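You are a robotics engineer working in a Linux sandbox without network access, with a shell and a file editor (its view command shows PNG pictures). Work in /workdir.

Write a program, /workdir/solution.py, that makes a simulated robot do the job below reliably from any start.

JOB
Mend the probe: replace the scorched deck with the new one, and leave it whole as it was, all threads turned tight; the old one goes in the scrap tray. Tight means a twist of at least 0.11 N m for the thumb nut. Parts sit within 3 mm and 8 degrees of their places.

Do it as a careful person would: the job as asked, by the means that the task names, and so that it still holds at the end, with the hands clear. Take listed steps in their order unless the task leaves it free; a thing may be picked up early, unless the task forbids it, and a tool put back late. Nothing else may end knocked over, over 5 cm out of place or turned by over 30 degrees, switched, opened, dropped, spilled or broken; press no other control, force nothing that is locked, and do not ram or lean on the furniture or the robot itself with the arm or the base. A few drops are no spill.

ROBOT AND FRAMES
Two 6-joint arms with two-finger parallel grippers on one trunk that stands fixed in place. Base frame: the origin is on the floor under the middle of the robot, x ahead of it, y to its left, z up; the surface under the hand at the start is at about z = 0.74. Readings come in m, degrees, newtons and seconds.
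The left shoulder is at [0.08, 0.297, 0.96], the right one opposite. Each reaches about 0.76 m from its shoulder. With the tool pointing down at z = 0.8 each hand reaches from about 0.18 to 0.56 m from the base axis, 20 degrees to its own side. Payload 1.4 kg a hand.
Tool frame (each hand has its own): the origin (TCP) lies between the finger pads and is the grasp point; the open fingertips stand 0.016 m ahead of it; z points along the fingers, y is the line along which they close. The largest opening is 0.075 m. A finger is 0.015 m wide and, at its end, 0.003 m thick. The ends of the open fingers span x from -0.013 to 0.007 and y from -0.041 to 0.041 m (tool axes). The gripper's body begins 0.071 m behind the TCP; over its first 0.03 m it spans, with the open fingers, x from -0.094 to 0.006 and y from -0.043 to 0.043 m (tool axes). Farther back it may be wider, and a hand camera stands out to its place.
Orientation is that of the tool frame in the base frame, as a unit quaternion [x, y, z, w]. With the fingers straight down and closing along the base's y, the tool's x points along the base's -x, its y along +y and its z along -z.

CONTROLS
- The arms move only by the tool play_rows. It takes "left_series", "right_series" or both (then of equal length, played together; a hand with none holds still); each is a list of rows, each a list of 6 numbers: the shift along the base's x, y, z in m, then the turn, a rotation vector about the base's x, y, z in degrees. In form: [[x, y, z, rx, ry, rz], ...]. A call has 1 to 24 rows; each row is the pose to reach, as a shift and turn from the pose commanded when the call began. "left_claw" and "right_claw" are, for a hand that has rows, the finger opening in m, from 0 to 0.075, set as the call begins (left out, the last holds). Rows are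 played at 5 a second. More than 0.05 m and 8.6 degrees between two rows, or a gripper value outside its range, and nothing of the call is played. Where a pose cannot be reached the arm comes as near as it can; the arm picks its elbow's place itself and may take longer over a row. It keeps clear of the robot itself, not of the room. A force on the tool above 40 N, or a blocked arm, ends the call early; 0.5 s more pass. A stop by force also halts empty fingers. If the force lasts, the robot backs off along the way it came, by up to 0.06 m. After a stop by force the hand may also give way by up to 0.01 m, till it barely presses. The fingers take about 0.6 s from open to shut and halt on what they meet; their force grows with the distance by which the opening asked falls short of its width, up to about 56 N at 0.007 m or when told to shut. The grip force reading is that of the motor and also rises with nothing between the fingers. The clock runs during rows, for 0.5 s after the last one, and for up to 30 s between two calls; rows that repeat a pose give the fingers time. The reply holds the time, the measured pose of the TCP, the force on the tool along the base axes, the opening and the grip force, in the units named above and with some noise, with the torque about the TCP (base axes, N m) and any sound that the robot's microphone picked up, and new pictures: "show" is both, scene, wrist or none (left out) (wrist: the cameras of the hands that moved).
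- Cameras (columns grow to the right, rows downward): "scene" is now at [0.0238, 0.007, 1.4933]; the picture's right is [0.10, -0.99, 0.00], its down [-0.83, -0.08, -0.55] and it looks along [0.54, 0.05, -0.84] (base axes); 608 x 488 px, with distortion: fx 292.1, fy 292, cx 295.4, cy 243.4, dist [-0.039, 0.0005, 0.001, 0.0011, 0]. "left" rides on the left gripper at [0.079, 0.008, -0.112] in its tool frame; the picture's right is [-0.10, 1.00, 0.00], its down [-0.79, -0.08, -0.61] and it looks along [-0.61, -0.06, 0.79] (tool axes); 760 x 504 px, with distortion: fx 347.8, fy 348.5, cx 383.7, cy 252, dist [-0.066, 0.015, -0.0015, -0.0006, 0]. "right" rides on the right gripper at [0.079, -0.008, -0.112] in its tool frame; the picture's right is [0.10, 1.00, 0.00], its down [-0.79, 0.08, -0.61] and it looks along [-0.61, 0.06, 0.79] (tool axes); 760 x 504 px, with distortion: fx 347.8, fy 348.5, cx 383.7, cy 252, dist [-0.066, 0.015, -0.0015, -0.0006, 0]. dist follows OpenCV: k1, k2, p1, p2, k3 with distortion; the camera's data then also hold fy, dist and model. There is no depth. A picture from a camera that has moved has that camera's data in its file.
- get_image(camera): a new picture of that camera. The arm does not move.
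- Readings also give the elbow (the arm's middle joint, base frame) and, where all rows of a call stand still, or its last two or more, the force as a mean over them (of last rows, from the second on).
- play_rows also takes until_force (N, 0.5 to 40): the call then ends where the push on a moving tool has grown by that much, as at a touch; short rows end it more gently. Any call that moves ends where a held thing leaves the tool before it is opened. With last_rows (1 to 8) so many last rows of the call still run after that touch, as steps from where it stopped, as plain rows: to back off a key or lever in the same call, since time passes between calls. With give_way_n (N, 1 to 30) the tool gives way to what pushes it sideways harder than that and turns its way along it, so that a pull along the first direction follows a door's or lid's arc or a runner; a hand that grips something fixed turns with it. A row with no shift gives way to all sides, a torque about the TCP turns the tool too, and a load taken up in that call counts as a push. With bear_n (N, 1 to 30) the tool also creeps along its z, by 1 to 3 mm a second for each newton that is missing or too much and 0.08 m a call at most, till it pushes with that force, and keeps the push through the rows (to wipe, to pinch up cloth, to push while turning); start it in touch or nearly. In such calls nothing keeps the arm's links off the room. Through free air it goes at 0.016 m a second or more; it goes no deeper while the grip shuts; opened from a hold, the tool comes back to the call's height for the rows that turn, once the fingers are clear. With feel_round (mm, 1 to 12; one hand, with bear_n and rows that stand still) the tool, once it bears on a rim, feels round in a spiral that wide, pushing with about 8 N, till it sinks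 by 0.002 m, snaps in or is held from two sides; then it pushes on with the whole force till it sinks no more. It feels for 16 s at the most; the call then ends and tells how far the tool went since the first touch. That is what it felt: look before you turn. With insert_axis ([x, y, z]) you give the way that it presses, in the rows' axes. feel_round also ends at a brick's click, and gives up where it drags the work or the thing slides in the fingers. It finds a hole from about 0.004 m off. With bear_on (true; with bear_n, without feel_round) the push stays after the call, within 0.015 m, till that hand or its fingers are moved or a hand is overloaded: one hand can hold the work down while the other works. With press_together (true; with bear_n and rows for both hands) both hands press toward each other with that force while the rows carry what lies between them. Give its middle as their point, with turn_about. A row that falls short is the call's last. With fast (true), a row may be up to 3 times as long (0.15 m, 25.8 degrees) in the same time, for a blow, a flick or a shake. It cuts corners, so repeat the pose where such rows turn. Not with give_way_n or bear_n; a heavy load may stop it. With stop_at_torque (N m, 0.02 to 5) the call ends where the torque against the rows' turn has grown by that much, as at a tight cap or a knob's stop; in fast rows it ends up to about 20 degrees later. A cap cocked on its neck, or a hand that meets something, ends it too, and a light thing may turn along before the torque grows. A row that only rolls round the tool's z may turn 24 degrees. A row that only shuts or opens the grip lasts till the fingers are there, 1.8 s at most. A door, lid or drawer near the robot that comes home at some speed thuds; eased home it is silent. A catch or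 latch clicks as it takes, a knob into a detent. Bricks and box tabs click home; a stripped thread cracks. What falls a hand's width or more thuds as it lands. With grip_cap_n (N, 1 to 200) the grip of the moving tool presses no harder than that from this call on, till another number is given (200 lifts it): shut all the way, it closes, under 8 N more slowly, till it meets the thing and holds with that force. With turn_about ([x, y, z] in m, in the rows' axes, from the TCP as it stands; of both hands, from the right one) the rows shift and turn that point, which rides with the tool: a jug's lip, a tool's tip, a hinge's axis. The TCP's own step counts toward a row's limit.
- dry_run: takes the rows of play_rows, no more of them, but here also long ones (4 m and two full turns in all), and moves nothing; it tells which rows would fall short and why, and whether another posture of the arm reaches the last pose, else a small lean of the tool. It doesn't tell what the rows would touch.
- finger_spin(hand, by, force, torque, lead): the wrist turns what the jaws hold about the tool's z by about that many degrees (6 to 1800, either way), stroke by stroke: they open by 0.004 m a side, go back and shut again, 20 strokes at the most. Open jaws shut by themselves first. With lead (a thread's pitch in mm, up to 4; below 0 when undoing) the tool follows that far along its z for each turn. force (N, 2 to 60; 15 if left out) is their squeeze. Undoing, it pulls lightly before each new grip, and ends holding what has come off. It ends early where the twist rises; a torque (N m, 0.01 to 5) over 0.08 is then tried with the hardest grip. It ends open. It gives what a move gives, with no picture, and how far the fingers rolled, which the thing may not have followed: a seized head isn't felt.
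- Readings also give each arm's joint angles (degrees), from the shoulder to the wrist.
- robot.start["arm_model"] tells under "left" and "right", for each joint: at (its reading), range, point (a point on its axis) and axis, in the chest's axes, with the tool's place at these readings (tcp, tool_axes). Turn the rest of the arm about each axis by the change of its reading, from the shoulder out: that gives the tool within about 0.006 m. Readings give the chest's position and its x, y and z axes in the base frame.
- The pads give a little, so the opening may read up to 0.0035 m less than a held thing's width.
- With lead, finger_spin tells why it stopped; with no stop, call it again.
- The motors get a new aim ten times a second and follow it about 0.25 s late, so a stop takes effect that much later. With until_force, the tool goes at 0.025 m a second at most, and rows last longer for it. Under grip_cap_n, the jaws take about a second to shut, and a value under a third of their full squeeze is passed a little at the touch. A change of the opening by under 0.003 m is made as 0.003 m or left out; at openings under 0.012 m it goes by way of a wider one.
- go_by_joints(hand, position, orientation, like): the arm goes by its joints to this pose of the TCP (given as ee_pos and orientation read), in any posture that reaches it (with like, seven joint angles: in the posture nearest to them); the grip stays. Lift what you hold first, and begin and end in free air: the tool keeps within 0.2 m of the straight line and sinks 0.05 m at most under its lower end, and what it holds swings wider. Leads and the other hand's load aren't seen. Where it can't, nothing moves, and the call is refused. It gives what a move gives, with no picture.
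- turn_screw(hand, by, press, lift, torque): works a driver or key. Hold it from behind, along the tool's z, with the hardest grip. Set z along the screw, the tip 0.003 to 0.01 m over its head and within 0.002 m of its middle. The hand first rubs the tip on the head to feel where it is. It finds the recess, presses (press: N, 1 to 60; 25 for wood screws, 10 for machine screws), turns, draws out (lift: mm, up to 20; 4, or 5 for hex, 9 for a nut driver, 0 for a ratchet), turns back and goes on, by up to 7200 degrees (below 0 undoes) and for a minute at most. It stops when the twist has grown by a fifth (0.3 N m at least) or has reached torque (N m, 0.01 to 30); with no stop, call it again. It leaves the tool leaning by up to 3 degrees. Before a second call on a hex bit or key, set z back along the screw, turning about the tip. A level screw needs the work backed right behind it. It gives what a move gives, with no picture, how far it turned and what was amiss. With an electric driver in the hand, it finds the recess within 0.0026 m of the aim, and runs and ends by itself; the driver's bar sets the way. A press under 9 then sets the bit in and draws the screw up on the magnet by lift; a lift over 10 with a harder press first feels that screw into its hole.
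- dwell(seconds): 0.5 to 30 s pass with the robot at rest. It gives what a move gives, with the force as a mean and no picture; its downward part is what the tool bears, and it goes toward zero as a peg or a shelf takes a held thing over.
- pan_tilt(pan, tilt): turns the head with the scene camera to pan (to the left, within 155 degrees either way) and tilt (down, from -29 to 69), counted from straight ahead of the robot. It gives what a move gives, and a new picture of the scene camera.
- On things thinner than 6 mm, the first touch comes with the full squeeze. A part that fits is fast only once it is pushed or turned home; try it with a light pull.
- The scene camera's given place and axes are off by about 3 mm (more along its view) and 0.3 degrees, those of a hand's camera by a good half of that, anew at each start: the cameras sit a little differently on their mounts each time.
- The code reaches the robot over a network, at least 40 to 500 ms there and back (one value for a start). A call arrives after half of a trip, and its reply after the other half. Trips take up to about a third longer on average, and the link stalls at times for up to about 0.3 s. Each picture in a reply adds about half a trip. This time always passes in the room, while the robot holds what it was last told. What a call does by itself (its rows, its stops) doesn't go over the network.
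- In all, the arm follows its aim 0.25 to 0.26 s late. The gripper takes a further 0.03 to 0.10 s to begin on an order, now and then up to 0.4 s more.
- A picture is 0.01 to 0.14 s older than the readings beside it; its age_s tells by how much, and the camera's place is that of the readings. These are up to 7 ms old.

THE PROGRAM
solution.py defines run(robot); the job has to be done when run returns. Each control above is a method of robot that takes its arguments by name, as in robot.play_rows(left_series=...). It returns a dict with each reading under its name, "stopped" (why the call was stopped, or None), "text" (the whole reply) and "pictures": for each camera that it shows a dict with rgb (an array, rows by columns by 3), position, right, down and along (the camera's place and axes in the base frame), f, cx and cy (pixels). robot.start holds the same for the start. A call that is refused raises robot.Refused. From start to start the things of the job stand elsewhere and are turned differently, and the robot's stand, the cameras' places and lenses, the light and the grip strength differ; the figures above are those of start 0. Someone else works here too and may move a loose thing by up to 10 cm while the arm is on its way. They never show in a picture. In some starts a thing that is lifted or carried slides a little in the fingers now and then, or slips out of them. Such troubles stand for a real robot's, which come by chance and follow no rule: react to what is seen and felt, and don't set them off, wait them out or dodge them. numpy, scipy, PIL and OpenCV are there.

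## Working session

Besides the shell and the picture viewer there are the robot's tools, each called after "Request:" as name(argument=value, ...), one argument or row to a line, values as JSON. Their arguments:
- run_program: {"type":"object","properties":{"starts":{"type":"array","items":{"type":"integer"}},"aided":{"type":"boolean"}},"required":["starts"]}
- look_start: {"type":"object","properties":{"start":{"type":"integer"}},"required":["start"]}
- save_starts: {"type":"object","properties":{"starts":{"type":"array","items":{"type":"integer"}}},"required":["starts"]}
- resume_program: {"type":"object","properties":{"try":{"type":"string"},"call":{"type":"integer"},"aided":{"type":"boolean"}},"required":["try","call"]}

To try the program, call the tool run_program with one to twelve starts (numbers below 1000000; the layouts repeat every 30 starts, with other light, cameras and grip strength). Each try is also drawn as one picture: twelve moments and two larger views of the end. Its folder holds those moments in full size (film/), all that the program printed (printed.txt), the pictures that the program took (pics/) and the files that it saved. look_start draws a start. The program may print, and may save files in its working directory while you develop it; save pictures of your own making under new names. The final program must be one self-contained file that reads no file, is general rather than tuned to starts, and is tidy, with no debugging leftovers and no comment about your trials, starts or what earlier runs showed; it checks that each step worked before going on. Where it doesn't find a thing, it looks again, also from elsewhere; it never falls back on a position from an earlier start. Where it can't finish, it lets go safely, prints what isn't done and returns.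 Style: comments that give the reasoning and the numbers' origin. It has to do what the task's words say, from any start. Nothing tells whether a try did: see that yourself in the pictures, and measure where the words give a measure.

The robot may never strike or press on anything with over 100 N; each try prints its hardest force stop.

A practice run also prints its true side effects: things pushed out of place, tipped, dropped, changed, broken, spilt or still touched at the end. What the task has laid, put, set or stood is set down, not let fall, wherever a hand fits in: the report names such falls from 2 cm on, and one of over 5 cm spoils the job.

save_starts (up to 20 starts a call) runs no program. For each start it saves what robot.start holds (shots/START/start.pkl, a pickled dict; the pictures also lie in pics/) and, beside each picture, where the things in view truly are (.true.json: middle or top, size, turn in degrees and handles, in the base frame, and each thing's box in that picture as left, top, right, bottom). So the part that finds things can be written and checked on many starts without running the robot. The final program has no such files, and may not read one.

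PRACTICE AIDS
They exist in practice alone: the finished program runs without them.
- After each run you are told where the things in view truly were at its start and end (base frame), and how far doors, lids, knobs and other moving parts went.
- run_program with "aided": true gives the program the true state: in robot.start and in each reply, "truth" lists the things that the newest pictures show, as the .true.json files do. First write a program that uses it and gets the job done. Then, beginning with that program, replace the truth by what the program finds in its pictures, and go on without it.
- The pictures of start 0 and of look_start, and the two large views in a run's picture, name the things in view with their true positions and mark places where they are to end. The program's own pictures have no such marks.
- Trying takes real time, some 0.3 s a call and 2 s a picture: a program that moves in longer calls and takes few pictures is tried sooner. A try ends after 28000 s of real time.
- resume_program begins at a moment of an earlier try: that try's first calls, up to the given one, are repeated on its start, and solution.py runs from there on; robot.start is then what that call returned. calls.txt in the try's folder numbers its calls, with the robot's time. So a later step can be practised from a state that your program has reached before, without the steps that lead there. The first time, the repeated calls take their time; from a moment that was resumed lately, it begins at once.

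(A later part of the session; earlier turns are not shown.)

```bash
cd /workdir; cp solution.py dev/release_068.py; rm -rf src_068; cp -r src src_068; python3 -c "import solution"; diff solution.py dev/release_067.py
```

```text
1789,1792c1789
<         guess = self.probe.p, np.eye(3), (3, 1.5, 0.3, 1)
<         fit = Fit(view, self.probe.shape(), *guess)
<         if fit.good < 0.7 and not self.stack:  # the grey base's foot can merge with its shadow: go by its top rim
<             fit = max(fit, Fit(view, Shape().ring(29, 30), *guess), key=lambda fit: fit.good)
---
>         fit = Fit(view, self.probe.shape(), self.probe.p, np.eye(3), (3, 1.5, 0.3, 1))
1908,1910d1904
<     def put_aside(self, part):
<         self.park(self.worker, self.into_tray() if part is self.old else self.onto_probe(part))
< 
1917c1911
<             self.put_aside(part)
---
>             self.park(self.worker, self.into_tray() if part is self.old else self.onto_probe(part))
2031,2032d2024
<         if self.probe in lost and self.worker.held is not None and not self.worker.held.fallen:
<             self.put_aside(self.worker.held)  # the worker must look itself: the two arms may disagree by 20 mm
```

Request:
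run_program(
  starts=[2094,2091,2092,2086,2081],
  aided=false,
)

```text
start 2094: the program ran to its end; ended at 918 s after 425 calls; force stops 0; side effects: none; picture: runs/068_start2094/film.png
truly, at the start (base frame, m): probe base middle [0.553, 0.206, 0.802], turned -108.0 degrees; new deck middle [0.381, 0.178, 0.749], turned 1.0 degrees; camera deck middle [0.553, 0.206, 0.797], turned -108.0 degrees; compass deck middle [0.553, 0.206, 0.815], turned -108.0 degrees; radio deck middle [0.553, 0.206, 0.833], turned -108.0 degrees; probe shell middle [0.553, 0.206, 0.806], turned -108.0 degrees; probe lid middle [0.553, 0.206, 0.847], turned -108.0 degrees; thumb nut middle [0.553, 0.206, 0.859], turned -108.0 degrees; scorched deck middle [0.553, 0.206, 0.779], turned -108.0 degrees; scrap tray top [0.347, 0.053, 0.744], turned -108.0 degrees; scrap tray middle [0.347, 0.053, 0.752], turned -108.0 degrees; main spar middle [0.54, 0.497, 0.759], turned 0.0 degrees; rear spar middle [0.54, 0.533, 0.758], turned 0.0 degrees; spar rest middle [0.54, 0.515, 0.747], turned 0.0 degrees; servo rib middle [0.468, 0.594, 0.761], turned -90.0 degrees
truly, at the end (base frame, m): probe base middle [0.557, 0.203, 0.802], turned -109.0 degrees; new deck middle [0.557, 0.202, 0.779], turned -110.0 degrees; camera deck middle [0.558, 0.202, 0.797], turned -110.0 degrees; compass deck middle [0.558, 0.202, 0.815], turned -109.0 degrees; radio deck middle [0.558, 0.202, 0.833], turned -109.0 degrees; probe shell middle [0.557, 0.202, 0.806], turned -109.0 degrees; probe lid middle [0.558, 0.203, 0.847], turned -100.0 degrees; thumb nut middle [0.557, 0.203, 0.859], turned 78.0 degrees; scorched deck middle [0.332, 0.058, 0.753], turned -115.0 degrees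; scrap tray top [0.347, 0.053, 0.744], turned -108.0 degrees; servo rib middle [0.468, 0.594, 0.761], turned -90.0 degrees; rear spar middle [0.54, 0.533, 0.758], turned 0.0 degrees; main spar middle [0.54, 0.497, 0.759], turned 0.0 degrees; wing rib middle [0.467, 0.647, 0.76], turned -90.0 degrees; spar rest middle [0.54, 0.515, 0.747], turned 0.0 degrees; wing rib middle [0.472, 0.684, 0.762], turned -90.0 degrees
Trouble: the left arm was stopped: stopped in row 9 (left hand): the held thing left the tool; the commanded pose is now the measured one
The nut has taken a twist of 0.21 N m.
Done: the new deck is in, the nut is tight and the scorched deck is in the tray.

start 2091: the program ran to its end; ended at 834 s after 441 calls; force stops 0; side effects: none; picture: runs/068_start2091/film.png
truly, at the start (base frame, m): probe base middle [0.481, 0.22, 0.802], turned -109.0 degrees; new deck middle [0.378, 0.015, 0.749], turned -132.0 degrees; camera deck middle [0.481, 0.22, 0.797], turned -109.0 degrees; compass deck middle [0.481, 0.22, 0.815], turned -109.0 degrees; radio deck middle [0.481, 0.22, 0.833], turned -109.0 degrees; probe shell middle [0.481, 0.22, 0.806], turned -109.0 degrees; probe lid middle [0.481, 0.22, 0.847], turned -109.0 degrees; thumb nut middle [0.481, 0.22, 0.859], turned -109.0 degrees; scorched deck middle [0.481, 0.22, 0.779], turned -109.0 degrees; scrap tray top [0.521, 0.04, 0.744], turned 63.0 degrees; scrap tray middle [0.521, 0.04, 0.752], turned 63.0 degrees; main spar middle [0.54, 0.397, 0.759], turned 0.0 degrees; rear spar middle [0.54, 0.433, 0.758], turned 0.0 degrees; servo rib middle [0.468, 0.494, 0.761], turned -90.0 degrees; spar rest middle [0.54, 0.415, 0.747], turned 0.0 degrees; wing rib middle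 [0.467, 0.547, 0.76], turned -90.0 degrees
truly, at the end (base frame, m): probe base middle [0.483, 0.212, 0.802], turned -109.0 degrees; new deck middle [0.483, 0.212, 0.779], turned -110.0 degrees; camera deck middle [0.483, 0.212, 0.797], turned -109.0 degrees; compass deck middle [0.483, 0.212, 0.815], turned -108.0 degrees; radio deck middle [0.483, 0.212, 0.833], turned -109.0 degrees; probe shell middle [0.483, 0.213, 0.806], turned -109.0 degrees; probe lid middle [0.484, 0.212, 0.847], turned -109.0 degrees; thumb nut middle [0.483, 0.212, 0.859], turned -129.0 degrees; scorched deck middle [0.514, 0.047, 0.753], turned -152.0 degrees; scrap tray top [0.521, 0.04, 0.744], turned 63.0 degrees; servo rib middle [0.468, 0.494, 0.761], turned -90.0 degrees; wing rib middle [0.467, 0.547, 0.76], turned -90.0 degrees; wing rib middle [0.472, 0.584, 0.762], turned -90.0 degrees; rib holder middle [0.472, 0.555, 0.748], turned -90.0 degrees; wing rib middle [0.464, 0.621, 0.759], turned -90.0 degrees; rear spar middle [0.54, 0.433, 0.758], turned 0.0 degrees
The nut has taken a twist of 0.20 N m.
Done: the new deck is in, the nut is tight and the scorched deck is in the tray.

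start 2092: the program ran to its end; ended at 888 s after 461 calls; force stops 0; side effects: none; picture: runs/068_start2092/film.png
truly, at the start (base frame, m): probe base middle [0.542, 0.239, 0.802], turned -20.0 degrees; new deck middle [0.456, 0.063, 0.749], turned 37.0 degrees; camera deck middle [0.542, 0.239, 0.797], turned -20.0 degrees; compass deck middle [0.542, 0.239, 0.815], turned -20.0 degrees; radio deck middle [0.542, 0.239, 0.833], turned -20.0 degrees; probe shell middle [0.542, 0.239, 0.806], turned -20.0 degrees; probe lid middle [0.542, 0.239, 0.847], turned -20.0 degrees; thumb nut middle [0.542, 0.239, 0.859], turned -20.0 degrees; scorched deck middle [0.542, 0.239, 0.779], turned -20.0 degrees; scrap tray top [0.65, -0.04, 0.744], turned -90.0 degrees; main spar middle [0.64, 0.447, 0.759], turned 0.0 degrees; servo rib middle [0.568, 0.544, 0.761], turned -90.0 degrees; rear spar middle [0.64, 0.483, 0.758], turned 0.0 degrees; wing rib middle [0.567, 0.597, 0.76], turned -90.0 degrees; spar rest middle [0.64, 0.465, 0.747], turned 0.0 degrees; rib holder middle [0.572, 0.605, 0.748], turned -90.0 degrees
truly, at the end (base frame, m): probe base middle [0.546, 0.231, 0.802], turned -31.0 degrees; new deck middle [0.546, 0.231, 0.779], turned -31.0 degrees; camera deck middle [0.546, 0.231, 0.797], turned -31.0 degrees; compass deck middle [0.546, 0.231, 0.815], turned -31.0 degrees; radio deck middle [0.546, 0.231, 0.833], turned -31.0 degrees; probe shell middle [0.546, 0.231, 0.806], turned -33.0 degrees; probe lid middle [0.546, 0.231, 0.847], turned -32.0 degrees; thumb nut middle [0.546, 0.231, 0.859], turned 141.0 degrees; scorched deck middle [0.651, -0.042, 0.753], turned -97.0 degrees; scrap tray top [0.65, -0.04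, 0.744], turned -90.0 degrees; servo rib middle [0.568, 0.544, 0.761], turned -90.0 degrees; wing rib middle [0.567, 0.597, 0.76], turned -90.0 degrees; wing rib middle [0.572, 0.634, 0.762], turned -90.0 degrees; rib holder middle [0.572, 0.605, 0.748], turned -90.0 degrees; rear spar middle [0.64, 0.483, 0.758], turned 0.0 degrees; wing rib middle [0.564, 0.671, 0.759], turned -90.0 degrees
The nut has taken a twist of 0.22 N m.
Done: the new deck is in, the nut is tight and the scorched deck is in the tray.

start 2086: the program ran to its end; ended at 803 s after 427 calls; force stops 0; side effects: none; picture: runs/068_start2086/film.png
truly, at the start (base frame, m): probe base middle [0.46, -0.071, 0.802], turned -155.0 degrees; new deck middle [0.28, -0.263, 0.749], turned -89.0 degrees; camera deck middle [0.46, -0.071, 0.797], turned -155.0 degrees; compass deck middle [0.46, -0.071, 0.815], turned -156.0 degrees; radio deck middle [0.46, -0.071, 0.833], turned -155.0 degrees; probe shell middle [0.46, -0.071, 0.806], turned -155.0 degrees; probe lid middle [0.46, -0.071, 0.847], turned -155.0 degrees; thumb nut middle [0.46, -0.071, 0.859], turned -155.0 degrees; scorched deck middle [0.46, -0.071, 0.779], turned -155.0 degrees; scrap tray top [0.457, -0.293, 0.744], turned -134.0 degrees; scrap tray middle [0.457, -0.293, 0.752], turned -134.0 degrees; leaflet middle [0.662, -0.433, 0.873], turned -138.0 degrees
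truly, at the end (base frame, m): probe base middle [0.461, -0.072, 0.802], turned 137.0 degrees; new deck middle [0.461, -0.072, 0.779], turned 139.0 degrees; camera deck middle [0.461, -0.072, 0.797], turned 137.0 degrees; compass deck middle [0.461, -0.072, 0.815], turned 136.0 degrees; radio deck middle [0.461, -0.072, 0.833], turned 135.0 degrees; probe shell middle [0.461, -0.072, 0.806], turned 136.0 degrees; probe lid middle [0.461, -0.072, 0.847], turned 133.0 degrees; thumb nut middle [0.461, -0.072, 0.859], turned -18.0 degrees; scorched deck middle [0.447, -0.283, 0.753], turned 129.0 degrees; scrap tray top [0.457, -0.293, 0.744], turned -134.0 degrees; scrap tray middle [0.457, -0.293, 0.752], turned -134.0 degrees; leaflet middle [0.662, -0.433, 0.873], turned -138.0 degrees
Trouble: the right arm was stopped: stopped in row 11 (right hand): the held thing left the tool; the commanded pose is now the measured one
Trouble: the new deck is not where it was
The nut has taken a twist of 0.21 N m.
Done: the new deck is in, the nut is tight and the scorched deck is in the tray.

start 2081: the program ran to its end; ended at 787 s after 419 calls; force stops 0; side effects: none; picture: runs/068_start2081/film.png
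truly, at the start (base frame, m): probe base middle [0.498, 0.262, 0.802], turned -56.0 degrees; new deck middle [0.396, 0.298, 0.749], turned 33.0 degrees; camera deck middle [0.498, 0.262, 0.797], turned -56.0 degrees; compass deck middle [0.498, 0.262, 0.815], turned -56.0 degrees; radio deck middle [0.498, 0.262, 0.833], turned -56.0 degrees; probe shell middle [0.498, 0.262, 0.806], turned -56.0 degrees; probe lid middle [0.498, 0.262, 0.847], turned -56.0 degrees; thumb nut middle [0.498, 0.262, 0.859], turned -56.0 degrees; scorched deck middle [0.498, 0.262, 0.779], turned -56.0 degrees; scrap tray top [0.55, 0.06, 0.744], turned -90.0 degrees; scrap tray middle [0.55, 0.06, 0.752], turned -90.0 degrees; main spar middle [0.54, 0.547, 0.759], turned 0.0 degrees; rear spar middle [0.54, 0.583, 0.758], turned 0.0 degrees; spar rest middle [0.54, 0.565, 0.747], turned 0.0 degrees; servo rib middle [0.468, 0.644, 0.761], turned -90.0 degrees
truly, at the end (base frame, m): probe base middle [0.501, 0.266, 0.802], turned -52.0 degrees; new deck middle [0.501, 0.266, 0.779], turned -52.0 degrees; camera deck middle [0.501, 0.266, 0.797], turned -52.0 degrees; compass deck middle [0.501, 0.266, 0.815], turned -52.0 degrees; radio deck middle [0.501, 0.266, 0.833], turned -52.0 degrees; probe shell middle [0.502, 0.266, 0.806], turned -52.0 degrees; probe lid middle [0.502, 0.266, 0.847], turned -52.0 degrees; thumb nut middle [0.501, 0.266, 0.859], turned 75.0 degrees; scorched deck middle [0.542, 0.061, 0.753], turned -31.0 degrees; scrap tray top [0.55, 0.06, 0.744], turned -90.0 degrees; main spar middle [0.54, 0.547, 0.759], turned 0.0 degrees; servo rib middle [0.468, 0.644, 0.761], turned -90.0 degrees; rear spar middle [0.54, 0.583, 0.758], turned 0.0 degrees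; wing rib middle [0.467, 0.697, 0.76], turned -90.0 degrees; spar rest middle [0.54, 0.565, 0.747], turned 0.0 degrees; rib holder middle [0.472, 0.705, 0.748], turned -90.0 degrees
The nut has taken a twist of 0.20 N m.
Done: the new deck is in, the nut is tight and the scorched deck is in the tray.
```

```bash
cd /workdir; cmp solution.py dev/release_068.py && echo same; grep -n "def move_probe" -A24 solution.py; grep -n "def tighten" -A8 solution.py; grep -n "def in_both_hands" -A18 solution.py
```

```text
same
1583:    def move_probe(self, p):
1584-        """Carry the probe by its nut, without turning it, and low, so that it would stay upright if it slipped."""
1585-        probe, start = self.probe, at(self.probe.p)
1586-        if apart(start, p) < 0.005 and probe in self.on_table:
1587-            return
1588-
1589-        def goal(arm, pitch, twist):
1590-            swing = wrap(-twist - arm.bearing(p))
1591-            turn = abs(swing - np.clip(swing, -95, 95))
1592-            return turn / 10 + hindrance(arm, probe, p, np.clip(swing, -95, 95), pitch, self.others(probe))
1593-
1594-        arm = self.fetch(probe, goal)
1595-        heading = arm.bearing(p) + np.clip(wrap(-arm.held_as()[1] - arm.bearing(p)), -95, 95)
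1596-        start = at(probe.p)
1597-        way = np.linspace(start, p, 20)
1598-        clear = (all(thing.gap(way).min() > probe.radius + 0.02 for thing in self.others(probe))
1599-                 and (self.table.room(way[apart(way, start) > 0.1]) > probe.radius).all())
1600-        height = (0.018 if clear else self.tray.top + 0.02) * UP
1601-        self.see_held(arm, arm.go(*arm.holding(start + height, heading_of(arm.R)), step=0.01, look=True))
1602-        self.see_held(arm, arm.go(*arm.holding(p + height, heading), look=True))
1603-        self.set_down(arm, p, heading)
1604-
1605-    def calibrate(self):
1606-        """Four looks at the standing probe, from all round, show most of the arm's errors."""
1607-        arm, probe = self.worker, self.probe
1779:    def tighten(self):
1780-        twist = self.in_both_hands(DO_UP)
1781-        if twist < TIGHT + 0.02:
1782-            raise Trouble("the nut does not come tight")
1783-        print(f"The nut has taken a twist of {twist:.2f} N m.")
1784-
1785-    # ----- Parts off and on
1786-
1787-    def see_probe(self, view):
1753:    def in_both_hands(self, way):
1754-        """The table's friction holds the base against no more than about 0.1 N m, and a hand that lies level
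1755-        can't get down to it there. So one hand lifts the probe by the nut, and the other holds the base."""
1756-        arm, meeting = self.worker, at(MEETING * [1, self.worker.outward], LIFT)
1757-        # The stroke is short on the inner side, where the hand's body would pass close over the other hand.
1758-        swings = sorted(arm.outward * np.array([STROKE, -48]))[::way]
1759-        self.over_nut(swings[0])
1760-        self.spot = at(self.probe.p)
1761-        self.close_on(arm, self.probe, orient(arm.bearing(self.spot) + swings[0]), self.see_nut)
1762-        self.see_held(arm, arm.go(arm.p + LIFT * UP, step=0.012, look=True))
1763-        start, end = arm.bearing(meeting) + swings
1764-        self.see_held(arm, arm.go(*arm.holding(meeting, start), look=True))
1765-        self.take_base()
1766-        twist = self.wring(start, end)
1767-        self.part_hands()
1768-        self.lower_probe(arm, self.spot)
1769-        return twist
1770-
1771-    def lower_probe(self, arm, p):
```

View /workdir/runs/068_start2086/film.png

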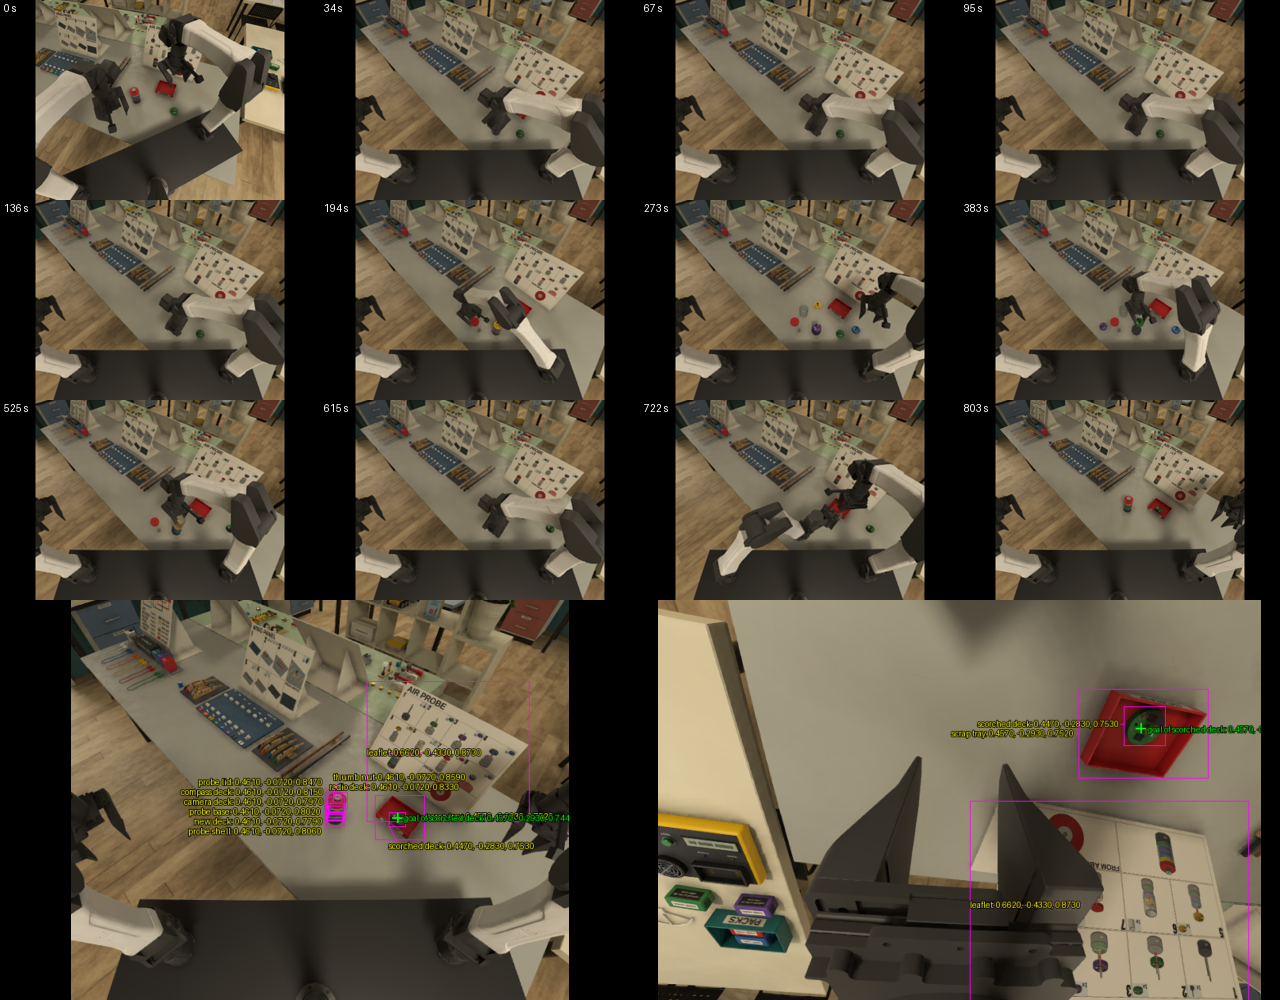

